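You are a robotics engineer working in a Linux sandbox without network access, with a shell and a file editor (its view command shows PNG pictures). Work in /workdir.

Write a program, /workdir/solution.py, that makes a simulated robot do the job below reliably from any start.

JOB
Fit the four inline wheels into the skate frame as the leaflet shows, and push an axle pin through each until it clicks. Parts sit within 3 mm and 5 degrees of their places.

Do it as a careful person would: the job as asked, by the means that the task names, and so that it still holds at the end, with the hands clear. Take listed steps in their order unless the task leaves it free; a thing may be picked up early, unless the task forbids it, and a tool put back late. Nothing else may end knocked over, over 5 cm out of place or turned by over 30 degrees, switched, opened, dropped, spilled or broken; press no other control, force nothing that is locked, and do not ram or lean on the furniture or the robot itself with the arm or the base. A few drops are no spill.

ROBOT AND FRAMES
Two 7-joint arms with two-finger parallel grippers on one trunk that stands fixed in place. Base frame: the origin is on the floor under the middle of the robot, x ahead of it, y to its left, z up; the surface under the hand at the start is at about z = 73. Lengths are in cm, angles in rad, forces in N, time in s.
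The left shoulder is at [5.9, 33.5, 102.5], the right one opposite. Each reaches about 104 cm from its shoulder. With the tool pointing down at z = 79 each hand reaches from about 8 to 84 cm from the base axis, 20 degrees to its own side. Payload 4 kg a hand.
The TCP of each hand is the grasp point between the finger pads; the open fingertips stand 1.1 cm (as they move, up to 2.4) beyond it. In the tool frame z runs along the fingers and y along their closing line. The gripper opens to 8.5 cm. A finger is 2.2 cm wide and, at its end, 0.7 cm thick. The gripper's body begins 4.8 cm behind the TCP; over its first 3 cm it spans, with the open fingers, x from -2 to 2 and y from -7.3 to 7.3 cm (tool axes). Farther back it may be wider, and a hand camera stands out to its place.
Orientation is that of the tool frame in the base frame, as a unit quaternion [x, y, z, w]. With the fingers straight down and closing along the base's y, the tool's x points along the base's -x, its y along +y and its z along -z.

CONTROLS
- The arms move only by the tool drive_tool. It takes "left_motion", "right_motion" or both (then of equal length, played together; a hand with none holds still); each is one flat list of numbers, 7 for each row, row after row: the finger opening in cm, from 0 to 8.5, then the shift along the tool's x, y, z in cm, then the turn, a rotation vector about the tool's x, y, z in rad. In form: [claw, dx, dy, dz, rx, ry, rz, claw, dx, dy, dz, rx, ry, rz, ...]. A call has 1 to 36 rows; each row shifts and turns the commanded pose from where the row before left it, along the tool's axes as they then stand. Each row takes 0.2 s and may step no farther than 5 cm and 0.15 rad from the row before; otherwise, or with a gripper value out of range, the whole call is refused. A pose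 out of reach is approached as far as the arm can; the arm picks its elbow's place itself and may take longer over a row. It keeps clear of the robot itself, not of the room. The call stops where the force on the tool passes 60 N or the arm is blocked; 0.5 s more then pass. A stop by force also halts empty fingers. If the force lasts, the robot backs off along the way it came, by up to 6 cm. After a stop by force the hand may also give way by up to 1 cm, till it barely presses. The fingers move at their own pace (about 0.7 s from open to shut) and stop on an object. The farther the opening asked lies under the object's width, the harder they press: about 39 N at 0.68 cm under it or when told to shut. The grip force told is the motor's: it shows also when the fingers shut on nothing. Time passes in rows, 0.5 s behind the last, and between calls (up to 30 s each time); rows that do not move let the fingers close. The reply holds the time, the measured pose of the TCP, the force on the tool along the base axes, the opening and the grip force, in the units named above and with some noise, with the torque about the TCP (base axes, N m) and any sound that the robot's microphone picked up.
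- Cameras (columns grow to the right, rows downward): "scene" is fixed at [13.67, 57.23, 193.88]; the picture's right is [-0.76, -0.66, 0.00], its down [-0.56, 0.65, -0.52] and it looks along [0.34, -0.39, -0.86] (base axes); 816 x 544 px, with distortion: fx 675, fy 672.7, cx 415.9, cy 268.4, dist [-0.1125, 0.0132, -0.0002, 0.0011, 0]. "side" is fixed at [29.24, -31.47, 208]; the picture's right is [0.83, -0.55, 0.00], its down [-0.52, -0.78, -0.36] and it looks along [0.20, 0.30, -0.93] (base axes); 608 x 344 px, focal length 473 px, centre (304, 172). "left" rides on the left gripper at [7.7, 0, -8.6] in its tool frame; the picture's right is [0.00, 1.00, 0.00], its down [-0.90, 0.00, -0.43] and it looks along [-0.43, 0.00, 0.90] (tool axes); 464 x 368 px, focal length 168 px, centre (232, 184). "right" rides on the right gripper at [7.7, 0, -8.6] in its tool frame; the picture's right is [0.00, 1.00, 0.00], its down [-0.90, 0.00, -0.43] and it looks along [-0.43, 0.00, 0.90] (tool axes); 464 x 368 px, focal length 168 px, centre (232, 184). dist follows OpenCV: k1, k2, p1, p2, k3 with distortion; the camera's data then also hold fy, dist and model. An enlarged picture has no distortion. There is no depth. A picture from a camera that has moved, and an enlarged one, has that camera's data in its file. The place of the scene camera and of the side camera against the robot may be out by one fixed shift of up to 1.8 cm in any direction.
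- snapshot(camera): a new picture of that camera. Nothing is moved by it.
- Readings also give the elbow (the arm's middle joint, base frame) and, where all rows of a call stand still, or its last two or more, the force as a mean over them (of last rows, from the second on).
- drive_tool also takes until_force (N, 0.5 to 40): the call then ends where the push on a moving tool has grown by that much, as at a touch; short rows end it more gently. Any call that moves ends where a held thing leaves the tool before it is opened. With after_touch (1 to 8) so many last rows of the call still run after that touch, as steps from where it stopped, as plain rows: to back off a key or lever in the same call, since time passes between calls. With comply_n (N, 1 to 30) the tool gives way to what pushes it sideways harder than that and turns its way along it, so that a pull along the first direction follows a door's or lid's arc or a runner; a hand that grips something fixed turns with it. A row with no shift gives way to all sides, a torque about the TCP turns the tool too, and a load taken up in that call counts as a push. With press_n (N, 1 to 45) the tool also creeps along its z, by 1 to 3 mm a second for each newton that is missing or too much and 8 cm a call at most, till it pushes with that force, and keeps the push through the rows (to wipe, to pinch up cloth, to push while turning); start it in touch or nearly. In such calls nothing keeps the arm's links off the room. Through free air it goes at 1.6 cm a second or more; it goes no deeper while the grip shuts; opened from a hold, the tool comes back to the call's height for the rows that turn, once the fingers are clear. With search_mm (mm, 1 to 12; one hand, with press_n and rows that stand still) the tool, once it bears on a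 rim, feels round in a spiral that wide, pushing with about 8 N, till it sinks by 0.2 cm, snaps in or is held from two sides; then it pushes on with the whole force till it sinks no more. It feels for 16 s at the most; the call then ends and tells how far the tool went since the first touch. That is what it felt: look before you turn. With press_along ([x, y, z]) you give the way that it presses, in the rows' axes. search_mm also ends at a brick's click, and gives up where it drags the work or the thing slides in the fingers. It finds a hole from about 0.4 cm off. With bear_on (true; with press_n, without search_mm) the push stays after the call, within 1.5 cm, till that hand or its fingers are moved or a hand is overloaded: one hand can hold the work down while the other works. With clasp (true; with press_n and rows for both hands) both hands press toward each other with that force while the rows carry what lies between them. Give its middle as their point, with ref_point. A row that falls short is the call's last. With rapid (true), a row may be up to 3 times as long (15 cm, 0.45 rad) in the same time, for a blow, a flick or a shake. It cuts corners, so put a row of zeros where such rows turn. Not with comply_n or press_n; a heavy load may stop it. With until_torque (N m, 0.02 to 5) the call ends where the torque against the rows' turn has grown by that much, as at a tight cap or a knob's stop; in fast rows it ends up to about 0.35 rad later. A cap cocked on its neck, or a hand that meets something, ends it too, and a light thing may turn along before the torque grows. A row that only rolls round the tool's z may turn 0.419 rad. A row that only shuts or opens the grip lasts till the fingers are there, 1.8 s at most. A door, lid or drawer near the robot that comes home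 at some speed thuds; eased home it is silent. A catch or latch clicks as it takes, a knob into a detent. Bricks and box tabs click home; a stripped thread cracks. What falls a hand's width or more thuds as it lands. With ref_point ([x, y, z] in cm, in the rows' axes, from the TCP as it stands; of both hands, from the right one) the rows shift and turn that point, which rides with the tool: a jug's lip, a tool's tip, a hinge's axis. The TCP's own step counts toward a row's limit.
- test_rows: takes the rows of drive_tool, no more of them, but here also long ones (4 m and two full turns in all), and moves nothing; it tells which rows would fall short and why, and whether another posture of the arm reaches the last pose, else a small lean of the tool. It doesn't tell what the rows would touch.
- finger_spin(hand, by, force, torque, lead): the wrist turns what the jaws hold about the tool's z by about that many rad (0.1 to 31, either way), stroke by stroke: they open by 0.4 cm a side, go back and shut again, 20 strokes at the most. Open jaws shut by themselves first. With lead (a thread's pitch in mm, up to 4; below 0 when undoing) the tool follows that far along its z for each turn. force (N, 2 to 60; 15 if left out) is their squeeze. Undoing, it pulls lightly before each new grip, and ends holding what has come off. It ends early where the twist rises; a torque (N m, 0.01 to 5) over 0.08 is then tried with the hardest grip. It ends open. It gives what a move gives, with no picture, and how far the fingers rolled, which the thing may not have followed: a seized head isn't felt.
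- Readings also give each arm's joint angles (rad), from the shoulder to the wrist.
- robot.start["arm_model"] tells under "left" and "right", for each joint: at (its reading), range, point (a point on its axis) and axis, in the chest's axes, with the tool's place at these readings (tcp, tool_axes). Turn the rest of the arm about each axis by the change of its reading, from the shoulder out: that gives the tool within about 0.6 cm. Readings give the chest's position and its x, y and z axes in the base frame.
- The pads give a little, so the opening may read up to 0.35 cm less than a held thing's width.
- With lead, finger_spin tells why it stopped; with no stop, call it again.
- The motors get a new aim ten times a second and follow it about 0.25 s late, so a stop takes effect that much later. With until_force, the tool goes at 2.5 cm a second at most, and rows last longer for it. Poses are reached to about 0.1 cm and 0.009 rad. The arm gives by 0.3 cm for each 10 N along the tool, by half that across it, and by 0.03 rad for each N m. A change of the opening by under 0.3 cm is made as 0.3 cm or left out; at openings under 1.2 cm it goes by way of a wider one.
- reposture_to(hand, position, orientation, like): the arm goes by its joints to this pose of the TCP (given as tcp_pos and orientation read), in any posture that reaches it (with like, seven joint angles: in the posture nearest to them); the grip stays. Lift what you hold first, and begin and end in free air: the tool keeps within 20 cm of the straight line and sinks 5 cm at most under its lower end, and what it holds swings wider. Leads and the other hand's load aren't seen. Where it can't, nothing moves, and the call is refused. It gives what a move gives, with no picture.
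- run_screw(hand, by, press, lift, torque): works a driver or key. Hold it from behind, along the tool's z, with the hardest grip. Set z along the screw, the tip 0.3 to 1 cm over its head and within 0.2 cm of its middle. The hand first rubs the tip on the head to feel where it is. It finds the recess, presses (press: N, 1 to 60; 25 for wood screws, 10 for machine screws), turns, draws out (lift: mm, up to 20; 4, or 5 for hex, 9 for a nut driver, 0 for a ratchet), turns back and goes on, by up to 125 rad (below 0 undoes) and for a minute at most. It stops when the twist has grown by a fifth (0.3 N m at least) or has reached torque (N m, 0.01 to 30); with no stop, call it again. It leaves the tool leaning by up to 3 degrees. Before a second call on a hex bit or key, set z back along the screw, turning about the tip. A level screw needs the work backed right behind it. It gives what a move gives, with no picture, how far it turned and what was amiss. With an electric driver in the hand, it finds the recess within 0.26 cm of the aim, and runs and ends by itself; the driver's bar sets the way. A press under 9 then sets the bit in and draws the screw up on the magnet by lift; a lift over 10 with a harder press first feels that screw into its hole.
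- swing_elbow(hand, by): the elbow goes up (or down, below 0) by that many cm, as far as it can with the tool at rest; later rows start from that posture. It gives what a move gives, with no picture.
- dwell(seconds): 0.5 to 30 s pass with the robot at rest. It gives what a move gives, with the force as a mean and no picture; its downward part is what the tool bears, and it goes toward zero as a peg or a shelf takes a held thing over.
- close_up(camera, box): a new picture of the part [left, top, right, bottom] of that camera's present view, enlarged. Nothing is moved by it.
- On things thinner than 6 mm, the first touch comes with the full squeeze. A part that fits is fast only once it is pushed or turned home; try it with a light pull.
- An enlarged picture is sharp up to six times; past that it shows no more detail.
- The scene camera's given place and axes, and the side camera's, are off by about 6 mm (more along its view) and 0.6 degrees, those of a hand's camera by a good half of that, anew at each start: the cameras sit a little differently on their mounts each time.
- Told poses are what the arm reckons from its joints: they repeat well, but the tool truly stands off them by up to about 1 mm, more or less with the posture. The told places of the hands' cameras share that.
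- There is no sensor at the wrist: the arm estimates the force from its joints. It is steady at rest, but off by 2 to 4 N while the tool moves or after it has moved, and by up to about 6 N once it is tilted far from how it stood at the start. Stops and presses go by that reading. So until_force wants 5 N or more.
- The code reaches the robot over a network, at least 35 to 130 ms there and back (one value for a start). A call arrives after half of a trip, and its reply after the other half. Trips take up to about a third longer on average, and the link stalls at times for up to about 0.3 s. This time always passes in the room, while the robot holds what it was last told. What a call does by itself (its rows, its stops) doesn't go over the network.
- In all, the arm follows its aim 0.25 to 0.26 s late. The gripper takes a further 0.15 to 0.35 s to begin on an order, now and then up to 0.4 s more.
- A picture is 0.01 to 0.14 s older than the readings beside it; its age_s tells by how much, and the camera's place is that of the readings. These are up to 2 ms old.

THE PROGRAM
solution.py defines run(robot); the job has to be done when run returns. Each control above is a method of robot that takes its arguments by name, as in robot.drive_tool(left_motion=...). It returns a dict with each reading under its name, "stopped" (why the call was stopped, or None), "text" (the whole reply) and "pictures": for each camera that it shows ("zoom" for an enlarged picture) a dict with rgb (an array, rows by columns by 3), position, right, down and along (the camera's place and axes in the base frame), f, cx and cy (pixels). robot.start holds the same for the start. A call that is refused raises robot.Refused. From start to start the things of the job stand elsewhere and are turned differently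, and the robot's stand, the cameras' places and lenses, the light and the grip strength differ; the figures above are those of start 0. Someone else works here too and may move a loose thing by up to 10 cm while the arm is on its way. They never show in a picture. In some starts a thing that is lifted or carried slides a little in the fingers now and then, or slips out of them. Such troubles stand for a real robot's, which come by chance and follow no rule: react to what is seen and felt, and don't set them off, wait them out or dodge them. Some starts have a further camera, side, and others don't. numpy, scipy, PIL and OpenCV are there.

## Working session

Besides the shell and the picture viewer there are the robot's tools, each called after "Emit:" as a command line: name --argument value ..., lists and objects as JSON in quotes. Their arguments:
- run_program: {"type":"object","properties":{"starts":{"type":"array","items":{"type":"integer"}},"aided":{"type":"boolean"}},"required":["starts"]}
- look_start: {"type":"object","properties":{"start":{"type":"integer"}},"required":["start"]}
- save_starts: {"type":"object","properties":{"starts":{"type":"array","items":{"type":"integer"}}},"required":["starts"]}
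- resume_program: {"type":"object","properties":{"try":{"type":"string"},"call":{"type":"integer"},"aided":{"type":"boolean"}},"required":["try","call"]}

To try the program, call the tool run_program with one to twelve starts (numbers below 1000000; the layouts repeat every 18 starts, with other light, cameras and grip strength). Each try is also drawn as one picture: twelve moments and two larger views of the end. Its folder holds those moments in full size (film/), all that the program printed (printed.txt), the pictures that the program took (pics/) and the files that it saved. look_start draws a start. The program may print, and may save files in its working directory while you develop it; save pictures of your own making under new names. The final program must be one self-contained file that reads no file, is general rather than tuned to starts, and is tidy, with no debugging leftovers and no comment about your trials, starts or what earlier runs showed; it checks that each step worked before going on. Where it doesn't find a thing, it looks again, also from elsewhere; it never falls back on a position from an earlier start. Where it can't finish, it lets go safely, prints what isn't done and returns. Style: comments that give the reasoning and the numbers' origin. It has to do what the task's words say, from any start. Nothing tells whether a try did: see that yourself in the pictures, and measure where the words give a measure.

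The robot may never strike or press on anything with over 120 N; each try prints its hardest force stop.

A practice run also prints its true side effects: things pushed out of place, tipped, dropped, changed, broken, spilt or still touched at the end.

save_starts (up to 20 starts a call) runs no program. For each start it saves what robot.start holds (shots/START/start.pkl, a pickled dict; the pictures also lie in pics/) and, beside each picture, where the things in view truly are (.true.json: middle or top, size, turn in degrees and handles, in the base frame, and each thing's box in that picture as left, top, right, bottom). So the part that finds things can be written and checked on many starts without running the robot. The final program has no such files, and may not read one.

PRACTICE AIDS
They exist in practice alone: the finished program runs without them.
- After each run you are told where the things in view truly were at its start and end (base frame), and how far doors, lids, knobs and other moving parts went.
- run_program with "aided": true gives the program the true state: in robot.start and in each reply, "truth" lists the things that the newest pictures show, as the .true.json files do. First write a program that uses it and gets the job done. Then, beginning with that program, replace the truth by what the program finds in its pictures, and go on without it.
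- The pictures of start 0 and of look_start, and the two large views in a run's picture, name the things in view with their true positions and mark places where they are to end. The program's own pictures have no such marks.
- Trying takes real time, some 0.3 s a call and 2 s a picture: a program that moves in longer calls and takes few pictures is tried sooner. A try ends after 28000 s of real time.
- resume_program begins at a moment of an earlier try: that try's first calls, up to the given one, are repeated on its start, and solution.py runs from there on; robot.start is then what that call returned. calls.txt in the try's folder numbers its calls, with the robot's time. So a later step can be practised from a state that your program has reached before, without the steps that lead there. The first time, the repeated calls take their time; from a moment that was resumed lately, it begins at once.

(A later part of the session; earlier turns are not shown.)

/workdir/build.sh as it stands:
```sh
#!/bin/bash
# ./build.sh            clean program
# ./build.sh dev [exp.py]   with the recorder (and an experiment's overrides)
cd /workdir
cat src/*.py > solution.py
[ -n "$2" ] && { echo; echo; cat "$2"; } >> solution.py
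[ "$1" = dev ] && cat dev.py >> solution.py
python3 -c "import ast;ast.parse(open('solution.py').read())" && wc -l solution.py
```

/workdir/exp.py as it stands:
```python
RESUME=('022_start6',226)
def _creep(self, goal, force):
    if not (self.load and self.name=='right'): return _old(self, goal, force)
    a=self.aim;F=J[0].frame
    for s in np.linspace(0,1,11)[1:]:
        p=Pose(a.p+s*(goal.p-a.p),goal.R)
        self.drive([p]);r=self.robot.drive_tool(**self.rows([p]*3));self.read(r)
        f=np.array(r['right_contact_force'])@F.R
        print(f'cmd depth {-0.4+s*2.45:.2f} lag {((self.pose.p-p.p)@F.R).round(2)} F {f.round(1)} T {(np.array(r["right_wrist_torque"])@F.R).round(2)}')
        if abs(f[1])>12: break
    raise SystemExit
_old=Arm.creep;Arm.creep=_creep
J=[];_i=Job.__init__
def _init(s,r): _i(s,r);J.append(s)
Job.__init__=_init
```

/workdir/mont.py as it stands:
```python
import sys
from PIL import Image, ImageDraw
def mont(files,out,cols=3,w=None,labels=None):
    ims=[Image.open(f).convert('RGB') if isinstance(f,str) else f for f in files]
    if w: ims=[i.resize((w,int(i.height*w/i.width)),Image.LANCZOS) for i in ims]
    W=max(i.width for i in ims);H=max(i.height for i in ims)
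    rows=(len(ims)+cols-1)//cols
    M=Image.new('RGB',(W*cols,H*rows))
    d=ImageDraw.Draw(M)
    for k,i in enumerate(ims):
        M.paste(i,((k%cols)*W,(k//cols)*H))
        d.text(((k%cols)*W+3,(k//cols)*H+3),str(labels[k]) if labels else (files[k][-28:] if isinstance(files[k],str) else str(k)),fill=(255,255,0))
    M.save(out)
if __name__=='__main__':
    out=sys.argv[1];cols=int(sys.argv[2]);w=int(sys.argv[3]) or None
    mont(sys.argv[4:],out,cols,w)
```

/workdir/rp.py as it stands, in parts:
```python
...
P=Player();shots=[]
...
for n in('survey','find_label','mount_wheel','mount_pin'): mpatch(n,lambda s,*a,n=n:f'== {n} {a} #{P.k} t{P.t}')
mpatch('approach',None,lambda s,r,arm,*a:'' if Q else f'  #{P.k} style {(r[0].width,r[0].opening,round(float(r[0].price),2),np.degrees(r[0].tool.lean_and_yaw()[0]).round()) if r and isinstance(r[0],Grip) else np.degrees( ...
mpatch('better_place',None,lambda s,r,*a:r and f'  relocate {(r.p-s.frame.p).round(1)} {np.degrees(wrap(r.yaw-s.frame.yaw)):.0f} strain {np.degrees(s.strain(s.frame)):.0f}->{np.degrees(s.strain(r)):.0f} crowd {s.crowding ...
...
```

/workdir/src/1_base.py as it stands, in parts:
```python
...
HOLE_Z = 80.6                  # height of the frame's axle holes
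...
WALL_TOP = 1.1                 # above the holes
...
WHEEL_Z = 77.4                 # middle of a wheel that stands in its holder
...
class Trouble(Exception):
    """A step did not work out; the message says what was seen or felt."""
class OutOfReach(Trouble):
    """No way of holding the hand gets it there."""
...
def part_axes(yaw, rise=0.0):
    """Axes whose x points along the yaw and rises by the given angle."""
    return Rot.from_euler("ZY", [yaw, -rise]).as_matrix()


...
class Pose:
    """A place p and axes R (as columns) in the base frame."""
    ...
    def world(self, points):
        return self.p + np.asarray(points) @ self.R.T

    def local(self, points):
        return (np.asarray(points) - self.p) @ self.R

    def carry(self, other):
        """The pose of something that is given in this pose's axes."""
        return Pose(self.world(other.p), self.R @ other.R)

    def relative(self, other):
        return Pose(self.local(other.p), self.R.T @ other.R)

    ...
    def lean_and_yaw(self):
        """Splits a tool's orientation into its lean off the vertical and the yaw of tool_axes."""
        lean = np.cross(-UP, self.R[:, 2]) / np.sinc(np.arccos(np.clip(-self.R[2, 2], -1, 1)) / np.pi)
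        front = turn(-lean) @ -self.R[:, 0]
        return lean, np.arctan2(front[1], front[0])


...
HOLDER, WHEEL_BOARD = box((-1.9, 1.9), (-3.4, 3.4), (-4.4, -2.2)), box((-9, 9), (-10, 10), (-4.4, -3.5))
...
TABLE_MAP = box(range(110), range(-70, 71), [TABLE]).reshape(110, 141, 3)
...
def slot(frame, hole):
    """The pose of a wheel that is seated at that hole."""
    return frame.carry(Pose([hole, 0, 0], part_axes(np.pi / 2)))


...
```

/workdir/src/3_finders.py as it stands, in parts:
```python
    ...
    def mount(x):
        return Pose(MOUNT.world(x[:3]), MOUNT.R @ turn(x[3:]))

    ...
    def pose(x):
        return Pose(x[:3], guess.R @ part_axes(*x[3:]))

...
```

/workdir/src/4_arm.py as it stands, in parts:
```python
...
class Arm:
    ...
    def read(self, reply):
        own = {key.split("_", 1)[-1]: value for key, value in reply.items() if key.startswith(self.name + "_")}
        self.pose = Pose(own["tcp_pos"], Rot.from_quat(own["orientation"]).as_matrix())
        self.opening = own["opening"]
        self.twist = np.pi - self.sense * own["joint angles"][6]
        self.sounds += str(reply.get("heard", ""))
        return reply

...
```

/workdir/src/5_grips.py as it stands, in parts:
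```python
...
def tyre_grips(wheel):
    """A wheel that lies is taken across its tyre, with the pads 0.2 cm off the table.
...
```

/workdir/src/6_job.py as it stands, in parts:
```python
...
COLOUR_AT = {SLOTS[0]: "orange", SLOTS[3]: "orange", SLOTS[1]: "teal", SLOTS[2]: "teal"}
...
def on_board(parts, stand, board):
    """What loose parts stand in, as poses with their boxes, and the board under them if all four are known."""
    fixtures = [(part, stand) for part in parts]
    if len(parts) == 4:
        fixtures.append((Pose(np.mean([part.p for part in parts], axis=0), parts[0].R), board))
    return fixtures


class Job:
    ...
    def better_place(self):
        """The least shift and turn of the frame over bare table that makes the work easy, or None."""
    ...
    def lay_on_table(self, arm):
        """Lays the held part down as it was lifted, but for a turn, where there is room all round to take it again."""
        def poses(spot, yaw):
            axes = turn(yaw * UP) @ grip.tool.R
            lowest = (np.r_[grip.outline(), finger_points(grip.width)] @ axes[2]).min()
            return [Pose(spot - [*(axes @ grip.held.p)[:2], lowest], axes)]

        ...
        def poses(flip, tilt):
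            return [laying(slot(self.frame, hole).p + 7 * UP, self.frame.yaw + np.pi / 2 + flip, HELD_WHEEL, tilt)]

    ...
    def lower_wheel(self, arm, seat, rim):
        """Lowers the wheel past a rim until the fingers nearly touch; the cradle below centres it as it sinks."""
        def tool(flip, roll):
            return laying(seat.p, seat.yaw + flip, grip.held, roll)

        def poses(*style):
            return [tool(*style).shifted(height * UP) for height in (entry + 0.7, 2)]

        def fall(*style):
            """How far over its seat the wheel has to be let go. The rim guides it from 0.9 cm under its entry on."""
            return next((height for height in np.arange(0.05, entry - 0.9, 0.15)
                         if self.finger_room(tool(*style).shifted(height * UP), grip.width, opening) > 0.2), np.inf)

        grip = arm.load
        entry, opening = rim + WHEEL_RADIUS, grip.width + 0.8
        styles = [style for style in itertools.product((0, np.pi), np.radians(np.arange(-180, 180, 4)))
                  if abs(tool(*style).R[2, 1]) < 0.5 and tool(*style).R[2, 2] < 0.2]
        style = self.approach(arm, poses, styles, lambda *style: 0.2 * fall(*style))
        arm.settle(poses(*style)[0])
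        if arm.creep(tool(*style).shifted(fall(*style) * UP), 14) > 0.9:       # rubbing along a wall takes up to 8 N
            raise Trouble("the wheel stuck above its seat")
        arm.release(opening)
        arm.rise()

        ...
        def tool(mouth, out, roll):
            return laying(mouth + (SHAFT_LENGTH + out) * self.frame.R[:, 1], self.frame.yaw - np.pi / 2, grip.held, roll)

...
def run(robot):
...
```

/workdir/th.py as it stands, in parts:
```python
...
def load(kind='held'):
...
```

```bash
cd /workdir && ls shots | tr '\n' ' ' && cat > reach.py <<'EOF'
import pickle,json,glob,sys
exec(''.join(open(f).read() for f in sorted(glob.glob('src/*.py'))))
class Done(Exception): pass
for n in range(18):
    start=pickle.load(open(f'shots/{n}/start.pkl','rb'))
    tj=json.load(open(glob.glob(f'shots/{n}/pics/*scene*.true.json')[0])); T=tj if isinstance(tj,list) else tj['things']
    class R:
        def test_rows(s,**k): return ''
    r=R(); r.start=start; j=Job(r)
    fr=[t for t in T if 'frame' in t['name']][0]; j.frame=Pose([*fr['centre'][:2],HOLE_Z],part_axes(np.radians(fr['yaw'])+np.pi))
    j.leaflet=Pose([92,0,73],part_axes(0,-.5))
    W=[Pose([*t['centre'][:2],WHEEL_Z],part_axes(np.radians(t['yaw']+90))) for t in T if 'wheel' in t['name'] and 'board' not in t['name']]
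    W.sort(key=lambda w:w.p[0]); j.fixtures=on_board(W,HOLDER,WHEEL_BOARD)
    j.bare=np.ones(TABLE_MAP.shape[:2],bool); j.bare[:46]=False
    j.loose['orange']=W
    pl=j.better_place(); j.frame=pl or j.frame
    j.make_way_for=lambda a:None
    arm=j.left; arm.cruise=lambda *a:None
    def st(p): raise Done(p)
    arm.settle=st
    flat=Pose([60,0,74.2],part_axes(0,np.pi/2))
    g=min(tyre_grips(flat),key=lambda g:g.price); arm.load=g
    def t(seat,rim):
        try: j.lower_wheel(arm,seat,rim)
        except Done as d: p=d.args[0]; return f'{np.degrees(np.linalg.norm(p.lean_and_yaw()[0])):.0f}/{abs(p.R[2,1]):.2f}'
        except OutOfReach: return '--'
    o=[]
    for k,h in enumerate(COLOUR_AT):
        j.wheels_in=list(COLOUR_AT)[:k]; j.loose['orange']=W[k+1:]
        o.append(t(slot(j.frame,h),WALL_TOP)+'|'+','.join(t(w,-2.2) for w in W[:k+1]))
    print(n,j.frame.p[:2].round(),round(np.degrees(j.frame.yaw)),'  '.join(o))
EOF
python3 reach.py
```

```text
0 1 10 11 12 13 14 15 16 17 2 3 4 5 6 7 8 9 0 [61. -1.] -15 48/0.34|45/0.07  46/0.21|45/0.07,45/0.07  45/0.07|45/0.07,45/0.07,45/0.07  45/0.00|45/0.07,45/0.07,45/0.07,45/0.07
1 [54.  4.] 139 45/0.00|45/0.00  48/0.34|45/0.00,45/0.00  45/0.07|45/0.00,45/0.00,45/0.07  45/0.00|45/0.00,45/0.00,45/0.07,45/0.07
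2 [59.  4.] -102 48/0.34|45/0.07  48/0.34|45/0.07,45/0.07  45/0.07|45/0.07,45/0.07,45/0.07  45/0.00|45/0.07,45/0.07,45/0.07,45/0.07
3 [57.  3.] -53 48/0.34|45/0.07  45/0.07|45/0.07,45/0.07  45/0.07|45/0.07,45/0.07,45/0.07  45/0.00|45/0.07,45/0.07,45/0.07,45/0.07
4 [56.  7.] 10 48/0.34|45/0.07  48/0.34|45/0.07,45/0.07  45/0.07|45/0.00,45/0.07,45/0.07  45/0.00|45/0.00,45/0.07,45/0.07,45/0.07
5 [61.  7.] 16 48/0.34|45/0.07  48/0.34|45/0.07,45/0.07  45/0.07|45/0.07,45/0.07,45/0.07  45/0.00|45/0.07,45/0.07,45/0.07,45/0.07
6 [63. -4.] 166 46/0.21|45/0.07  48/0.34|45/0.07,45/0.07  45/0.07|45/0.07,45/0.07,45/0.07  45/0.00|45/0.07,45/0.07,45/0.07,45/0.07
7 [61.  9.] 159 46/0.21|45/0.07  48/0.34|45/0.07,45/0.00  45/0.07|45/0.00,45/0.00,45/0.07  45/0.00|45/0.00,45/0.00,45/0.07,45/0.07
8 [ 58. -12.] 19 48/0.34|45/0.00  48/0.34|45/0.00,45/0.07  45/0.07|45/0.00,45/0.07,45/0.07  45/0.00|45/0.00,45/0.00,45/0.07,45/0.07
9 [57.  5.] -93 48/0.34|45/0.00  48/0.34|45/0.00,45/0.07  45/0.07|45/0.00,45/0.07,45/0.07  45/0.00|45/0.00,45/0.00,45/0.07,45/0.07
10 [61. -7.] -89 48/0.34|45/0.07  48/0.34|45/0.07,45/0.07  45/0.07|45/0.07,45/0.07,46/0.14  45/0.00|45/0.07,45/0.07,46/0.14,45/0.07
11 [66.  2.] 166 --|45/0.07  48/0.34|45/0.07,45/0.07  45/0.07|45/0.07,45/0.07,45/0.07  45/0.00|45/0.07,45/0.07,45/0.07,45/0.07
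12 [63. -6.] -105 48/0.34|45/0.07  48/0.34|45/0.07,45/0.07  45/0.07|45/0.07,45/0.07,45/0.07  45/0.00|45/0.07,45/0.07,45/0.07,46/0.21
13 [54. -7.] 128 46/0.21|45/0.00  48/0.34|45/0.00,45/0.00  45/0.07|45/0.00,45/0.00,45/0.07  45/0.00|45/0.00,45/0.00,45/0.07,45/0.07
14 [50. 10.] 71 48/0.34|45/0.00  48/0.34|45/0.00,45/0.00  45/0.07|45/0.00,45/0.00,45/0.07  45/0.00|45/0.00,45/0.00,45/0.07,45/0.07
15 [60.  4.] 4 48/0.34|45/0.07  46/0.21|45/0.07,45/0.07  45/0.07|45/0.00,45/0.07,45/0.07  45/0.00|45/0.00,45/0.07,45/0.07,45/0.07
16 [59. 12.] 53 48/0.34|45/0.00  48/0.34|45/0.00,45/0.00  45/0.07|45/0.00,45/0.00,45/0.07  45/0.00|45/0.00,45/0.00,45/0.07,45/0.07
17 [61.  1.] -102 48/0.34|45/0.07  48/0.34|45/0.07,45/0.07  45/0.07|45/0.07,45/0.07,45/0.07  45/0.00|45/0.07,45/0.07,45/0.07,45/0.07
```

```bash
cd /workdir && python3 - <<'EOF'
J='src/6_job.py'; s=open(J).read()
old="if abs(tool(*style).R[2, 1]) < 0.5 and tool(*style).R[2, 2] < 0.2]"
assert old in s
open(J,'w').write(s.replace(old,"if abs(tool(*style).R[2, 1]) < 0.04 and tool(*style).R[2, 2] < 0.2]      # with the closing line level"))
EOF
python3 reach.py | sed 's#/0.0[0-9]##g'
```

```text
0 [61. -1.] -15 45|45  --|45,45  45|45,45,45  45|45,45,45,45
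1 [54.  4.] 139 45|45  45|45,45  45|45,45,45  45|45,45,45,45
2 [59.  4.] -102 45|45  45|45,45  45|45,45,45  45|45,45,45,45
3 [57.  3.] -53 45|45  45|45,45  45|45,45,45  45|45,45,45,45
4 [56.  7.] 10 45|45  45|45,45  45|45,45,45  45|45,45,45,45
5 [61.  7.] 16 45|45  45|45,45  45|45,45,45  45|45,45,45,45
6 [63. -4.] 166 --|45  45|45,45  45|45,45,45  45|45,45,45,45
7 [61.  9.] 159 --|45  45|45,45  45|45,45,45  45|45,45,45,45
8 [ 58. -12.] 19 45|45  45|45,45  45|45,45,45  45|45,45,45,45
9 [57.  5.] -93 45|45  45|45,45  45|45,45,45  45|45,45,45,45
10 [61. -7.] -89 45|45  45|45,45  45|45,45,45  45|45,45,45,45
11 [66.  2.] 166 --|45  45|45,45  45|45,45,45  45|45,45,45,45
12 [63. -6.] -105 45|45  45|45,45  45|45,45,45  45|45,45,45,45
13 [54. -7.] 128 --|45  45|45,45  45|45,45,45  45|45,45,45,45
14 [50. 10.] 71 45|45  45|45,45  45|45,45,45  45|45,45,45,45
15 [60.  4.] 4 45|45  45|45,45  45|45,45,45  45|45,45,45,45
16 [59. 12.] 53 45|45  45|45,45  45|45,45,45  45|45,45,45,45
17 [61.  1.] -102 45|45  45|45,45  45|45,45,45  45|45,45,45,45
```

```bash
cd /workdir && cat > exp_paths.py <<'EOF'
_take, _seat = Job.take, Job.seat_wheel
_n = {"orange": 0, "teal": 0, "pin": 0}
def take(self, arm, kind):
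    _n[kind] += 1
    if (kind, _n[kind]) in (("teal", 1), ("pin", 3)):
        raise OutOfReach("forced swap")
    _take(self, arm, kind)
    print("took", kind, arm.name, arm.load.width)
    if (kind, _n[kind]) in (("orange", 1), ("pin", 1)):
        self.lay_on_table(arm)
        raise Trouble("forced lay down")
def seat(self, arm, hole):
    if arm.load.width > 5:
        raise OutOfReach("forced holder")
    _seat(self, arm, hole)
Job.take, Job.seat_wheel = take, seat
EOF
./build.sh dev exp_paths.py
```

```text
1600 solution.py
```

Emit:
run_program --starts '[7,13,8,2]' --aided true

```text
start 7: the program ran to its end; ended at 594 s after 426 calls; force stops 0; side effects: none; picture: runs/027_start7/film.png
truly, at the start (base frame, cm): skate frame middle [61.3, 8.7, 77.4], turned -21.0 degrees; orange inline wheel middle [60.2, 40.4, 77.4], turned -89.0 degrees; teal inline wheel middle [50.6, 40.3, 77.4], turned -89.0 degrees; teal inline wheel middle [60.4, 30.0, 77.4], turned -89.0 degrees; orange inline wheel middle [50.8, 29.9, 77.4], turned -89.0 degrees; axle pin middle [53.0, -17.4, 75.3], turned -58.0 degrees; axle pin middle [55.5, -21.5, 75.3], turned -58.0 degrees; axle pin middle [58.1, -25.6, 75.3], turned -58.0 degrees; axle pin middle [60.6, -29.6, 75.3], turned -58.0 degrees; axle pin board middle [55.8, -24.1, 74.2], turned -58.0 degrees; skate wheel board middle [55.5, 35.1, 74.1], turned -89.0 degrees
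truly, at the end (base frame, cm): skate frame middle [61.4, 9.0, 77.4], turned -22.0 degrees; orange inline wheel middle [71.9, 4.8, 80.6], turned -22.0 degrees; teal inline wheel middle [64.9, 7.6, 80.6], turned 158.0 degrees; teal inline wheel middle [57.9, 10.4, 80.6], turned -22.0 degrees; orange inline wheel middle [51.0, 13.2, 80.6], turned 159.0 degrees; axle pin middle [57.7, 9.9, 80.6], turned -22.0 degrees; axle pin middle [50.8, 12.7, 80.7], turned -22.0 degrees; axle pin middle [64.7, 7.1, 80.6], turned -22.0 degrees; axle pin middle [71.7, 4.3, 80.6], turned -22.0 degrees; skate wheel board middle [55.4, 35.0, 74.1], turned -90.0 degrees; axle pin board middle [55.8, -24.1, 74.2], turned -58.0 degrees
Trouble: the part has slipped out of the left hand.
took orange left 2.4
Trouble: the part has slipped out of the left hand.
took orange left 2.4
Trouble: forced swap.
took teal right 2.4
Trouble: the wheel stuck above its seat.
Trouble: the part has slipped out of the left hand.
took teal left 2.4
took pin right 1.6
Trouble: forced lay down.
took pin right 1.6
Trouble: the pin stuck at the mouth of its hole.
Trouble: the pin stuck at the mouth of its hole.
Trouble: forced swap.
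Trouble: the left hand finds no way to its goal.
took pin right 1.6
took pin right 1.6
took pin right 1.6
All four wheels are in the frame and all four pins have clicked home.
calls 426 pictures 121

start 13: the program ran to its end; ended at 591 s after 408 calls; force stops 0; side effects: none; picture: runs/027_start13/film.png
truly, at the start (base frame, cm): skate frame middle [54.5, -7.3, 77.4], turned -52.0 degrees; orange inline wheel middle [58.1, 25.0, 77.4], turned -89.0 degrees; teal inline wheel middle [48.5, 24.7, 77.4], turned -89.0 degrees; teal inline wheel middle [58.3, 14.6, 77.4], turned -89.0 degrees; orange inline wheel middle [48.7, 14.3, 77.4], turned -89.0 degrees; axle pin middle [61.6, -27.1, 75.3], turned -88.0 degrees; axle pin middle [61.7, -31.9, 75.3], turned -88.0 degrees; axle pin middle [61.9, -36.7, 75.3], turned -88.0 degrees; axle pin middle [62.0, -41.5, 75.3], turned -88.0 degrees; skate wheel board middle [53.4, 19.6, 74.1], turned -89.0 degrees; axle pin board middle [60.7, -34.3, 74.2], turned -88.0 degrees; skate leaflet middle [89.1, 4.5, 86.3], turned -100.0 degrees
truly, at the end (base frame, cm): skate frame middle [54.5, -7.3, 77.4], turned -53.0 degrees; orange inline wheel middle [47.7, 1.6, 80.6], turned -52.0 degrees; teal inline wheel middle [56.8, -10.3, 80.6], turned -53.0 degrees; teal inline wheel middle [52.2, -4.3, 80.6], turned -53.0 degrees; orange inline wheel middle [61.3, -16.2, 80.6], turned 127.0 degrees; axle pin middle [47.3, 1.3, 80.7], turned -52.0 degrees; axle pin middle [51.8, -4.6, 80.6], turned -52.0 degrees; axle pin middle [56.4, -10.6, 80.6], turned -52.0 degrees; axle pin middle [61.0, -16.5, 80.6], turned -52.0 degrees; axle pin board middle [60.7, -34.3, 74.2], turned -88.0 degrees
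took orange left 2.4
Trouble: forced lay down.
took orange left 2.4
took orange left 2.4
Trouble: forced swap.
took teal right 2.4
took teal left 2.4
took pin right 1.6
Trouble: forced lay down.
took pin right 1.6
Trouble: forced swap.
Trouble: the left hand finds no way to its goal.
took pin right 1.6
took pin right 1.6
Trouble: the pin stuck at the mouth of its hole.
took pin right 1.6
Trouble: the pin stuck at the mouth of its hole.
Trouble: the pin stuck at the mouth of its hole.
Trouble: the pin stuck at the mouth of its hole.
took pin right 1.6
All four wheels are in the frame and all four pins have clicked home.
calls 408 pictures 109

start 8: the program ran to its end; ended at 538 s after 373 calls; force stops 0; side effects: none; picture: runs/027_start8/film.png
truly, at the start (base frame, cm): skate frame middle [58.0, -12.4, 77.4], turned -161.0 degrees; orange inline wheel middle [58.9, 25.1, 77.4], turned -110.0 degrees; teal inline wheel middle [49.9, 28.4, 77.4], turned -110.0 degrees; teal inline wheel middle [55.4, 15.4, 77.4], turned -110.0 degrees; orange inline wheel middle [46.3, 18.6, 77.4], turned -110.0 degrees; axle pin middle [57.6, -33.5, 75.3], turned -74.0 degrees; axle pin middle [58.9, -38.1, 75.3], turned -74.0 degrees; axle pin middle [60.2, -42.7, 75.3], turned -74.0 degrees; axle pin middle [61.6, -47.3, 75.3], turned -74.0 degrees; skate wheel board middle [52.6, 21.9, 74.1], turned -110.0 degrees; axle pin board middle [58.5, -40.7, 74.2], turned -74.0 degrees
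truly, at the end (base frame, cm): skate frame middle [58.0, -12.4, 77.4], turned -161.0 degrees; orange inline wheel middle [68.6, -8.7, 80.6], turned -160.0 degrees; teal inline wheel middle [54.5, -13.7, 80.6], turned -161.0 degrees; teal inline wheel middle [61.6, -11.2, 80.6], turned -161.0 degrees; orange inline wheel middle [47.4, -16.1, 80.6], turned -161.0 degrees; axle pin middle [68.5, -8.2, 80.7], turned -160.0 degrees; axle pin middle [47.2, -15.7, 80.6], turned -161.0 degrees; axle pin board middle [58.5, -40.6, 74.2], turned -74.0 degrees; skate wheel board middle [52.6, 21.9, 74.1], turned -110.0 degrees
took orange left 2.4
Trouble: forced lay down.
took orange left 2.4
took orange left 2.4
Trouble: forced swap.
took teal right 2.4
took teal left 2.4
took pin right 1.6
Trouble: forced lay down.
took pin right 1.6
Trouble: the pin has not clicked home.
Trouble: forced swap.
Trouble: the left hand finds no way to its goal.
took pin right 1.6
took pin right 1.6
took pin right 1.6
All four wheels are in the frame and all four pins have clicked home.
calls 373 pictures 105

start 2: the program ran to its end; ended at 486 s after 346 calls; force stops 0; side effects: none; picture: runs/027_start2/film.png
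truly, at the start (base frame, cm): skate frame middle [59.0, 3.7, 77.4], turned 78.0 degrees; orange inline wheel middle [71.6, 38.3, 77.4], turned -86.0 degrees; teal inline wheel middle [62.0, 37.6, 77.4], turned -86.0 degrees; teal inline wheel middle [72.3, 27.9, 77.4], turned -86.0 degrees; orange inline wheel middle [62.8, 27.2, 77.4], turned -86.0 degrees; axle pin middle [63.9, -18.3, 75.3], turned -86.0 degrees; axle pin middle [64.3, -23.1, 75.3], turned -86.0 degrees; axle pin middle [64.6, -27.8, 75.3], turned -86.0 degrees; axle pin middle [64.9, -32.6, 75.3], turned -86.0 degrees; skate wheel board middle [67.2, 32.7, 74.1], turned -86.0 degrees; axle pin board middle [63.3, -25.5, 74.2], turned -86.0 degrees
truly, at the end (base frame, cm): skate frame middle [59.0, 3.7, 77.4], turned 78.0 degrees; orange inline wheel middle [56.7, -7.3, 80.6], turned -101.0 degrees; teal inline wheel middle [59.7, 7.4, 80.6], turned -102.0 degrees; teal inline wheel middle [58.2, 0.0, 80.6], turned -102.0 degrees; orange inline wheel middle [61.2, 14.7, 80.6], turned -102.0 degrees; axle pin middle [60.2, 7.3, 80.6], turned 78.0 degrees; axle pin middle [58.7, -0.1, 80.7], turned 78.0 degrees; axle pin middle [57.2, -7.4, 80.7], turned 79.0 degrees; axle pin middle [61.7, 14.6, 80.6], turned 78.0 degrees
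took orange left 2.4
Trouble: forced lay down.
took orange left 2.4
took orange left 2.4
Trouble: forced swap.
Trouble: the right hand finds no way to its goal.
took teal left 2.4
took teal left 2.4
took pin right 1.6
Trouble: forced lay down.
took pin right 1.6
Trouble: forced swap.
took pin left 1.6
took pin right 1.6
took pin right 1.6
All four wheels are in the frame and all four pins have clicked home.
calls 346 pictures 96
```

```bash
cd /workdir; for s in 7 13 8 2; do echo "## $s"; python3 rp.py runs/027_start$s 2>&1 | grep -E "fit_ring|Trouble|mount_pin| gap |fit_held" | awk '/mount_pin/{f=1} f' | cut -c1-150; done | head -150
```

```text
## 7
== mount_pin (-11.25,) #216 t275.1
  File "<string>", line 1489, in mount_pin
## 13
## 8
## 2
```

```bash
cd /workdir && python3 rp.py runs/027_start7 2>&1 | tail -12 | cut -c1-200; python3 rp.py runs/027_start13 2>&1 | tail -12 | cut -c1-200
```

```text
  File "/workdir/rp.py", line 73, in g
    r=f(self,*a,**k)
  File "<string>", line 1489, in mount_pin
  File "<string>", line 1558, in take
  File "<string>", line 1318, in lay_on_table
  File "/workdir/rp.py", line 74, in g
    if after and after(self,r,*a): print(after(self,r,*a))
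                 ~~~~~^^^^^^^^^^^
  File "/workdir/rp.py", line 78, in <lambda>
    mpatch('approach',None,lambda s,r,arm,*a:'' if Q else f'  #{P.k} style {(r[0].width,r[0].opening,round(float(r[0].price),2),np.degrees(r[0].tool.lean_and_yaw()[0]).round()) if r and isinstance(r[0
                                                                                                                                                                                                        
ValueError: setting an array element with a sequence. The requested array has an inhomogeneous shape after 1 dimensions. The detected shape was (2,) + inhomogeneous part.
  File "/workdir/rp.py", line 73, in g
    r=f(self,*a,**k)
  File "<string>", line 1392, in mount_wheel
  File "<string>", line 1558, in take
  File "<string>", line 1318, in lay_on_table
  File "/workdir/rp.py", line 74, in g
    if after and after(self,r,*a): print(after(self,r,*a))
                 ~~~~~^^^^^^^^^^^
  File "/workdir/rp.py", line 78, in <lambda>
    mpatch('approach',None,lambda s,r,arm,*a:'' if Q else f'  #{P.k} style {(r[0].width,r[0].opening,round(float(r[0].price),2),np.degrees(r[0].tool.lean_and_yaw()[0]).round()) if r and isinstance(r[0
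                                                                                                                                                                                                        
ValueError: setting an array element with a sequence. The requested array has an inhomogeneous shape after 1 dimensions. The detected shape was (2,) + inhomogeneous part.
```

```bash
cd /workdir && sed -i 's/else np.degrees(r).round()}/else [np.round(v,2).tolist() for v in r]}/' rp.py && for s in 7 13 8 2; do echo "## $s"; python3 rp.py runs/027_start$s 2>&1 | grep -E "fit_ring|Trouble|mount_pin| gap |fit_held" | awk '/mount_pin/{f=1} f' | cut -c1-150; done > /tmp/o.txt; grep -v "^==" /tmp/o.txt | awk '/## 8/{exit} {print}' 
```

```text
## 7
Trouble: forced lay down.
  #260 fit_held_pin [-0.71  0.    1.84] [179.8   8.8] sup 1.00 | err [-0.16 -0.15  0.11] 0.2 rise 1.1 tilt 90
  #260 fit_ring [-0.02 -0.1  -0.04] sup 1.00 depth -1.07
Trouble: the pin stuck at the mouth of its hole.
  #270 fit_held_pin [-0.68 -0.    1.76] [179.8   4.1] sup 1.00 | err [-0.14 -0.05  0.1 ] -0.6 rise 4.8 tilt 93
  #270 fit_ring [-0.   -0.1  -0.07] sup 1.00 depth -1.03
Trouble: the pin stuck at the mouth of its hole.
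  #280 fit_held_pin [-0.69 -0.    1.82] [179.9   4.1] sup 1.00 | err [-0.14 -0.1   0.06] -0.1 rise 0.4 tilt 90
  #280 fit_ring [ 0.02 -0.1  -0.05] sup 1.00 depth -1.06
  #284 fit_ring [-0.02 -0.14 -0.  ] sup 1.00 depth 1.25
  #290 gap 2.26
  #300 gap 0.03
Trouble: forced swap.
Trouble: the left hand finds no way to its goal.
  #332 fit_held_pin [-1.21  0.    1.27] [179.9  -2.8] sup 1.00 | err [-0.05 -0.04 -0.01] 0.3 rise -0.4 tilt 90
  #332 fit_ring [-0.04 -0.05 -0.08] sup 1.00 depth -0.88
  #336 fit_ring [-0.   -0.03 -0.  ] sup 1.00 depth 1.28
  #342 gap 2.21
  #351 gap 0.01
  #368 fit_held_pin [-1.24 -0.    1.33] [-179.7   -0.5] sup 1.00 | err [-0.07 -0.11  0.06] -0.2 rise 0.0 tilt 90
  #368 fit_ring [-0.03 -0.06 -0.03] sup 1.00 depth -0.91
  #372 fit_ring [ 0.03  0.02 -0.  ] sup 1.00 depth 1.48
  #378 gap 2.0
  #388 gap 0.01
  #405 fit_held_pin [-1.18 -0.    1.26] [-180.    -0.7] sup 0.98 | err [-0.13 -0.1   0.05] -0.4 rise 0.1 tilt 90
  #405 fit_ring [ 0.08 -0.08 -0.04] sup 1.00 depth -0.91
  #409 fit_ring [ 0.03 -0.44 -0.  ] sup 1.00 depth 0.90
  #415 gap 2.52
  #424 gap 0.01
## 13
Trouble: forced lay down.
  #197 fit_held_pin [-0.81  0.    1.83] [179.8   2.3] sup 0.92 | err [-0.12 -0.02  0.  ] -0.5 rise -0.2 tilt 90
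  #197 fit_ring [-0.01 -0.11 -0.07] sup 1.00 depth -1.06
  #200 fit_ring [-0.03 -0.03 -0.  ] sup 1.00 depth 1.28
  #206 gap 2.1
  #216 gap -0.03
Trouble: forced swap.
Trouble: the left hand finds no way to its goal.
  #247 fit_held_pin [-1.29  0.    1.38] [179.8  -4.4] sup 0.81 | err [-0.12  0.03  0.  ] 0.2 rise -3.6 tilt 87
  #247 fit_ring [-0.02 -0.07 -0.07] sup 1.00 depth -0.88
  #250 fit_ring [-0.03  0.01 -0.  ] sup 1.00 depth 1.20
  #256 gap 2.23
  #265 gap -0.0
  #283 fit_held_pin [-1.26 -0.    1.29] [-179.6    0.9] sup 1.00 | err [-0.14  0.03 -0.01] 0.6 rise -1.2 tilt 89
  #283 fit_ring [ 0.01 -0.08 -0.08] sup 1.00 depth -0.91
Trouble: the pin stuck at the mouth of its hole.
  #293 fit_held_pin [-1.27 -0.    1.29] [-179.5   -0.3] sup 0.98 | err [-0.08 -0.01 -0.  ] -0.9 rise 1.3 tilt 92
  #293 fit_ring [ 0.02 -0.1  -0.09] sup 1.00 depth -0.92
  #296 fit_ring [ 0.01 -0.03 -0.  ] sup 1.00 depth 1.19
  #302 gap 2.16
  #311 gap 0.01
  #328 fit_held_pin [-1.21  0.01  1.4 ] [179.6   0.9] sup 1.00 | err [-0.19 -0.03  0.01] -0.9 rise -1.2 tilt 89
  #328 fit_ring [ 0.02 -0.11 -0.09] sup 1.00 depth -0.77
Trouble: the pin stuck at the mouth of its hole.
  #339 fit_held_pin [-1.21  0.    1.37] [179.7  -0.1] sup 1.00 | err [-0.17  0.03  0.02] -0.2 rise 1.0 tilt 91
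  #339 fit_ring [ 0.05 -0.11 -0.07] sup 1.00 depth -1.06
Trouble: the pin stuck at the mouth of its hole.
  #349 fit_held_pin [-1.2   0.    1.35] [179.9  -1.6] sup 0.94 | err [-0.14  0.07 -0.  ] 0.5 rise 1.4 tilt 92
  #349 fit_ring [ 0.05 -0.1  -0.1 ] sup 1.00 depth -1.03
Trouble: the pin stuck at the mouth of its hole.
  #387 fit_held_pin [-0.69 -0.    1.84] [-179.7    6. ] sup 0.92 | err [-0.17  0.    0.03] 0.1 rise 0.6 tilt 91
  #387 fit_ring [ 0.06 -0.12 -0.07] sup 1.00 depth -1.09
  #390 fit_ring [-0.02 -0.01 -0.  ] sup 1.00 depth 1.25
  #396 gap 2.24
  #406 gap 0.03
```

```bash
cd /workdir && cat > dep2.py <<'EOF'
import sys,io,contextlib,glob,pickle
rows=[]
for d in sys.argv[1:]:
    g={'__name__':'x'}; sys.argv=['rp',d,'-q']
    exec(open('rp.py').read().split('try: run(P)')[0],g); np=g['np']
    A,J=g['Arm'],g['Job']; c=A.creep; P=g['P']
    def creep(s,goal,force):
        fr=sys._getframe(1); 
        if fr.f_code.co_name!='start_pin': return c(s,goal,force)
        L=fr.f_locals; view=L['view']; job=L['self']; held=L['held']
        then=g['Pose'](view.pose.p,view.pose.R)  # camera at picture time
        tool_R=view.pose.R@s.mount.R.T; tool=g['Pose'](view.pose.p-tool_R@s.mount.p,tool_R)
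        est=tool.carry(held); t=g['near']('pin',est.world([1.05,0,0])); f=g['near']('frame',job.frame.p)
        yaw=est.yaw-np.radians((np.degrees(est.yaw)-t['yaw'])%180-90); R=g['part_axes'](yaw,np.radians(t['tilt']-90))
        true=g['Pose'](np.array(t['centre'])-1.15*R[:,0],R); th=tool.relative(true)
        now=s.pose.carry(th); tip=now.world([3.5,0,0])
        F=g['Pose']([*f['centre'][:2],80.6],g['part_axes'](np.radians(f['yaw'])+np.pi)) if f else job.frame
        off=F.local(tip)-[L['hole'],1.65,0]; estoff=job.frame.local(s.pose.carry(held).world([3.5,0,0]))-job.frame.local(L['mouth'])
        r=c(s,goal,force)
        rows.append((d[5:],L['hole'],2.05-r,off[0],off[2],np.degrees(now.rise),estoff[0],estoff[2],L['mouth'][2]-80.6,np.degrees(held.rise),np.degrees(L['roll']),np.degrees(g['wrap'](now.yaw-F.yaw+np.pi/2)),off[1]))
        return r
    A.creep=creep
    with contextlib.redirect_stdout(io.StringIO()):
        try: g['run'](g['P'])
        except g['End']: pass
for r in sorted(rows,key=lambda r:r[2]): print('%-12s h%+3.0f d%.2f  true side %+.2f z %+.2f rise %+.1f | est side %+.2f z %+.2f mouthz %+.2f held %+.1f roll %+.0f yaw %+.1f out %.2f'%r)
pickle.dump(rows,open('/tmp/rows.pkl','wb'))
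EOF
timeout 560 python3 dep2.py runs/026_start1 runs/026_start4 runs/026_start11 runs/027_* 2>&1 | tail -60
```

```text
027_start13  h+11 d0.18  true side -0.09 z -0.10 rise +0.0 | est side -0.05 z -0.05 mouthz -0.04 held -0.1 roll -16 yaw +0.5 out 0.41
027_start13  h+11 d0.26  true side +0.04 z -0.14 rise +0.1 | est side +0.00 z -0.09 mouthz -0.04 held +0.9 roll -16 yaw +1.4 out 0.37
027_start13  h+11 d0.27  true side -0.06 z -0.05 rise +0.4 | est side +0.05 z -0.07 mouthz -0.03 held -1.6 roll -16 yaw +0.1 out 0.40
027_start7   h-11 d0.32  true side +0.06 z -0.10 rise -1.6 | est side +0.07 z +0.04 mouthz +0.04 held +4.1 roll -4 yaw +1.0 out 0.17
027_start7   h-11 d0.34  true side +0.09 z -0.17 rise -1.5 | est side +0.03 z -0.04 mouthz +0.03 held +8.8 roll -4 yaw -0.5 out 0.19
027_start13  h +4 d0.83  true side -0.01 z +0.04 rise +0.1 | est side +0.05 z +0.06 mouthz -0.04 held +0.9 roll +12 yaw +0.0 out 0.34
026_start11  h+11 d0.91  true side +0.03 z -0.05 rise -0.5 | est side -0.04 z +0.01 mouthz -0.07 held +9.2 roll +0 yaw +0.5 out 0.47
026_start1   h+11 d0.97  true side +0.10 z -0.03 rise +0.4 | est side +0.02 z -0.06 mouthz -0.03 held -1.9 roll +8 yaw +0.9 out 0.35
027_start13  h -4 d1.19  true side -0.00 z -0.07 rise +0.2 | est side +0.03 z -0.04 mouthz -0.05 held -4.4 roll +8 yaw +0.5 out 0.28
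027_start13  h +4 d1.21  true side +0.03 z +0.01 rise +0.9 | est side -0.01 z +0.02 mouthz -0.04 held -0.3 roll +12 yaw +1.6 out 0.35
026_start1   h +4 d1.22  true side -0.04 z -0.02 rise -0.1 | est side -0.01 z -0.02 mouthz -0.03 held -2.3 roll +8 yaw +0.4 out 0.29
026_start1   h -4 d1.25  true side +0.10 z +0.03 rise +0.9 | est side +0.05 z +0.03 mouthz -0.06 held -1.8 roll +8 yaw +0.6 out 0.32
027_start13  h+11 d1.26  true side -0.04 z +0.04 rise +0.4 | est side -0.03 z +0.08 mouthz -0.03 held +6.0 roll -12 yaw +0.4 out 0.36
027_start2   h-11 d1.27  true side -0.18 z -0.17 rise -0.5 | est side -0.01 z -0.04 mouthz -0.00 held +6.9 roll -28 yaw -1.1 out 0.22
026_start11  h-11 d1.28  true side -0.02 z +0.02 rise -0.4 | est side +0.04 z +0.05 mouthz -0.03 held +24.4 roll +0 yaw +1.0 out 0.22
026_start11  h -4 d1.28  true side +0.03 z +0.04 rise -0.3 | est side -0.04 z +0.05 mouthz -0.06 held +1.6 roll -4 yaw +0.1 out 0.21
027_start13  h-11 d1.32  true side +0.03 z -0.00 rise -0.0 | est side -0.06 z +0.02 mouthz -0.03 held +2.3 roll +4 yaw -0.0 out 0.39
027_start7   h -4 d1.32  true side -0.11 z +0.02 rise +0.5 | est side -0.02 z -0.00 mouthz -0.00 held -2.8 roll -4 yaw +0.0 out 0.34
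027_start7   h+11 d1.34  true side -0.05 z +0.02 rise +0.1 | est side -0.05 z +0.07 mouthz +0.01 held -0.7 roll +0 yaw +0.4 out 0.29
027_start8   h+11 d1.35  true side +0.01 z -0.07 rise +0.1 | est side -0.00 z -0.05 mouthz -0.14 held -0.7 roll +4 yaw +1.0 out 0.36
027_start8   h-11 d1.37  true side -0.18 z +0.02 rise -1.1 | est side +0.03 z +0.10 mouthz -0.09 held +7.6 roll +0 yaw -5.5 out 0.30
026_start4   h +4 d1.39  true side +0.00 z +0.09 rise +0.4 | est side +0.00 z +0.07 mouthz +0.08 held -3.4 roll +4 yaw -0.5 out 0.44
027_start7   h-11 d1.41  true side +0.08 z -0.06 rise -0.3 | est side +0.06 z -0.01 mouthz +0.03 held +4.1 roll -8 yaw +0.4 out 0.27
026_start4   h -4 d1.43  true side -0.03 z +0.08 rise +0.5 | est side -0.02 z -0.06 mouthz +0.10 held -15.0 roll +0 yaw -0.1 out 0.47
027_start7   h +4 d1.45  true side -0.03 z -0.01 rise -0.0 | est side -0.00 z +0.03 mouthz +0.02 held -0.5 roll +0 yaw +0.6 out 0.33
026_start4   h-11 d1.47  true side +2.34 z +0.01 rise -0.0 | est side +0.01 z +0.05 mouthz +0.04 held +10.5 roll +0 yaw +83.0 out 2.49
026_start11  h +4 d1.56  true side +0.15 z -0.10 rise -0.7 | est side +0.09 z -0.04 mouthz -0.04 held +8.2 roll +0 yaw +0.3 out 0.28
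026_start1   h+11 d1.58  true side +0.17 z -0.07 rise -1.6 | est side +0.08 z +0.03 mouthz -0.03 held -7.1 roll -20 yaw +4.1 out 0.59
027_start2   h -4 d1.62  true side -0.01 z -0.07 rise -0.4 | est side +0.00 z +0.00 mouthz +0.01 held +10.4 roll +28 yaw +1.0 out 0.22
026_start4   h+11 d1.68  true side +0.04 z +0.02 rise +0.1 | est side +0.03 z -0.02 mouthz +0.07 held -2.6 roll +16 yaw -0.5 out 0.32
027_start8   h -4 d1.74  true side +0.04 z +0.01 rise +1.0 | est side +0.01 z +0.03 mouthz -0.10 held +0.8 roll +0 yaw +0.6 out 0.31
027_start2   h+11 d1.76  true side -0.14 z +0.03 rise +0.9 | est side -0.08 z +0.02 mouthz -0.02 held +1.0 roll +0 yaw +0.1 out 0.26
027_start8   h +4 d1.76  true side -0.04 z -0.02 rise +0.2 | est side +0.02 z -0.04 mouthz -0.11 held -1.5 roll +0 yaw +0.0 out 0.27
027_start2   h +4 d1.77  true side +0.04 z -0.05 rise +0.6 | est side +0.01 z -0.00 mouthz -0.02 held +0.5 roll +0 yaw +0.4 out 0.29
026_start1   h-11 d1.94  true side -0.05 z +0.04 rise +0.1 | est side -0.01 z +0.02 mouthz -0.00 held -2.0 roll +4 yaw -1.2 out 0.21
```

```bash
cd /workdir && cat > dep3.py <<'EOF'
import sys,io,contextlib
for d in sys.argv[1:]:
    g={'__name__':'x'}; sys.argv=['rp',d,'-q']
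    exec(open('rp.py').read().split('try: run(P)')[0],g); np=g['np']; out=[]
    A,J=g['Arm'],g['Job']; dr=A.drive; P=g['P']
    def drive(s,poses,*a,**k):
        r=dr(s,poses,*a,**k); f=sys._getframe(1); names=[]
        while f and f.f_code.co_name!='start_pin': names.append(f.f_code.co_name); f=f.f_back
        if f and 'before' in f.f_locals and s.load and names[-1] in('move','settle','creep'):
            F=f.f_locals['self'].frame; tip=s.load.held.world([3.5,0,0]); e=(s.pose.world(tip)-poses[-1].world(tip))@F.R
            rep=g['log'][P.k-1][2]
            if names[-1]=='move' and 'mouth' not in f.f_locals and poses[-1].p[2]>85: out.append(f"\n{d[5:]} h{f.f_locals['hole']:+.0f}")
            out.append(f"{names[-1][0]}({e[0]:+.2f},{e[2]:+.2f})"+(f" d{2.05-e[1]:.2f} F{(np.array(rep[s.name+'_contact_force'])@F.R).round(0)}" if names[-1]=='creep' else ''))
        return r
    A.drive=drive
    with contextlib.redirect_stdout(io.StringIO()):
        try: g['run'](g['P'])
        except g['End']: pass
    print(' '.join(out))
EOF
timeout 560 python3 dep3.py runs/027_* 2>&1 | grep -v '^$' | cut -c1-170; python3 - <<'EOF'
import pickle
s,log=pickle.load(open('/workdir/runs/027_start13/log.pkl','rb'))
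for i in (330,331,332,341,342,351,352):
    n,k,r=log[i-1]
    if n=='drive_tool' and 'until_force' in k: print(i,r['text'][:700])
EOF
```

```text
027_start13 h-11 m(-0.06,+0.04) m(-0.04,+0.01) s(-0.06,+0.02) c(-0.07,+0.00) d1.31 F[-2.  1. -2.] 
027_start13 h-4 m(+0.04,-0.09) m(+0.06,-0.07) s(+0.03,-0.04) c(+0.01,-0.09) d1.19 F[-2.  1. -3.] 
027_start13 h+4 m(+0.04,+0.03) m(+0.07,+0.06) s(+0.05,+0.06) c(+0.04,+0.02) d0.83 F[ 1. -2.  1.] m(+0.02,+0.02) 
027_start13 h+4 m(+0.09,+0.03) m(-0.03,+0.02) s(-0.01,+0.02) c(+0.01,+0.04) d1.22 F[-2.  3. -1.] 
027_start13 h+11 m(-0.12,+0.03) m(-0.12,+0.00) s(-0.08,+0.06) s(+0.00,-0.09) c(+0.03,+0.00) d0.26 F[-1.  3. -0.] m(-0.02,-0.05) 
027_start13 h+11 m(-0.04,-0.04) m(+0.03,-0.06) s(-0.05,-0.05) c(-0.07,+0.02) d0.18 F[-1.  0. -3.] m(+0.00,-0.06) 
027_start13 h+11 m(+0.01,-0.05) m(+0.04,-0.05) s(+0.05,-0.07) c(+0.06,-0.02) d0.27 F[-1. -1. -2.] m(-0.00,+0.02) 
027_start13 h+11 m(-0.05,+0.02) m(-0.08,+0.02) s(-0.03,+0.08) c(-0.06,-0.02) d1.26 F[-3.  1. -1.]
027_start2 h-11 m(+0.04,+0.05) m(+0.02,+0.07) s(+0.05,+0.08) s(-0.01,-0.04) c(+0.02,-0.02) d1.25 F[ 1. -1.  0.] 
027_start2 h-4 m(+0.09,+0.08) m(+0.09,+0.13) s(+0.11,+0.12) s(+0.00,+0.00) c(-0.02,+0.01) d1.62 F[-0. -3. -2.] 
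027_start2 h+4 m(+0.09,+0.03) m(+0.11,-0.04) s(+0.04,-0.05) s(+0.01,-0.00) c(-0.04,+0.07) d1.78 F[-1.  6.  0.] 
027_start2 h+11 m(-0.04,-0.02) m(-0.04,+0.04) s(-0.08,+0.02) c(-0.00,+0.01) d1.76 F[-1.  5.  0.]
027_start7 h-11 m(-0.09,-0.12) m(-0.05,-0.08) s(+0.03,-0.04) c(-0.05,-0.08) d0.33 F[ 2. -1. -0.] m(+0.01,-0.01) 
027_start7 h-11 m(+0.03,-0.01) m(-0.02,+0.03) s(+0.07,+0.04) c(-0.03,+0.05) d0.31 F[0. 1. 1.] m(+0.04,-0.08) 
027_start7 h-11 m(+0.12,-0.03) m(+0.05,-0.05) s(+0.08,-0.07) s(+0.06,-0.01) c(-0.03,-0.06) d1.39 F[-2. -1. -0.] 
027_start7 h-4 m(-0.07,+0.03) m(-0.08,-0.06) s(-0.08,-0.03) s(-0.02,-0.00) c(-0.04,-0.05) d1.31 F[ 1.  2. -1.] 
027_start7 h+4 m(+0.02,+0.06) m(-0.02,+0.05) s(+0.07,+0.04) s(-0.00,+0.03) c(-0.02,-0.10) d1.46 F[-0. -2. -2.] 
027_start7 h+11 m(+0.09,-0.01) m(+0.08,-0.03) s(+0.09,-0.09) s(-0.05,+0.07) c(-0.02,-0.10) d1.33 F[-0.  0. -1.]
027_start8 h-11 m(-0.12,+0.09) m(-0.17,+0.09) s(-0.11,+0.05) s(-0.07,-0.05) s(+0.03,+0.10) c(+0.02,+0.07) d1.37 F[-1.  1.  3.] 
027_start8 h-4 m(+0.04,-0.02) m(+0.02,+0.02) s(+0.01,+0.03) c(+0.02,+0.06) d1.74 F[-1.  5.  2.] 
027_start8 h+4 m(+0.04,+0.06) m(+0.03,+0.07) s(+0.01,+0.10) s(+0.02,-0.04) c(+0.01,+0.01) d1.76 F[2. 6. 3.] 
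027_start8 h+11 m(+0.05,-0.09) m(+0.06,-0.09) s(+0.10,-0.07) s(-0.00,-0.05) c(-0.04,-0.02) d1.35 F[ 2.  8. -0.]
331 t: 477.6
left_tcp_pos: [35.15, 49.96, 102.3]
left_orientation: [0.997, 0.077, -0.002, -0.002]
left_contact_force: [0.3, 2.1, 0.0]
left_wrist_torque: [-0.42, -0.08, 0.36]
left_opening: 5.04
left_grasp_force: 0.1
left_joint angles: [0.11, 0.108, 0.712, 1.847, -0.07, 1.215, 0.468]
left_elbow: [11.0, 33.09, 144.3]
right_tcp_pos: [42.62, -1.74, 81.88]
right_orientation: [-0.317, 0.938, -0.128, 0.053]
right_contact_force: [-1.4, -2.5, -0.5]
right_wrist_torque: [0.36, -0.18, 0.05]
right_opening: 1.59
right_grasp_force: 43.3
right_joint angles: [0.428, 0.859, -0.763, 1.662, 0.939, 1.126, 2.208]
right_elbow: [35.0, -20.48, 130.3]
right joints allow a turn about the tool's z of: [6.283, -1.047]
chest 
341 t: 488.8
left_tcp_pos: [35.15, 49.97, 102.29]
left_orientation: [0.997, 0.077, -0.002, -0.002]
left_contact_force: [0.8, 0.9, 0.1]
left_wrist_torque: [-0.26, -0.05, 0.31]
left_opening: 5.04
left_grasp_force: 0.1
left_joint angles: [0.11, 0.108, 0.712, 1.847, -0.07, 1.215, 0.468]
left_elbow: [11.0, 33.09, 144.3]
right_tcp_pos: [42.62, -1.81, 81.9]
right_orientation: [-0.314, 0.939, -0.133, 0.044]
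right_contact_force: [0.8, -1.1, -2.6]
right_wrist_torque: [0.04, 0.05, 0.03]
right_opening: 1.56
right_grasp_force: 43.6
right_joint angles: [0.435, 0.866, -0.756, 1.639, 0.92, 1.147, 2.224]
right_elbow: [35.11, -20.29, 130.1]
right joints allow a turn about the tool's z of: [6.283, -1.047]
chest po
351 t: 500.1
left_tcp_pos: [35.15, 49.97, 102.3]
left_orientation: [0.997, 0.077, -0.002, -0.002]
left_contact_force: [1.2, 1.1, 0.8]
left_wrist_torque: [-0.3, -0.06, 0.34]
left_opening: 5.04
left_grasp_force: 0.0
left_joint angles: [0.11, 0.108, 0.712, 1.847, -0.07, 1.215, 0.468]
left_elbow: [11.0, 33.09, 144.3]
right_tcp_pos: [42.67, -1.65, 81.91]
right_orientation: [-0.316, 0.938, -0.138, 0.03]
right_contact_force: [1.1, -0.3, -2.3]
right_wrist_torque: [0.26, 0.05, 0.08]
right_opening: 1.56
right_grasp_force: 43.7
right_joint angles: [0.442, 0.88, -0.754, 1.604, 0.897, 1.178, 2.257]
right_elbow: [35.4, -19.88, 129.6]
right joints allow a turn about the tool's z of: [6.283, -0.873]
chest posit
```

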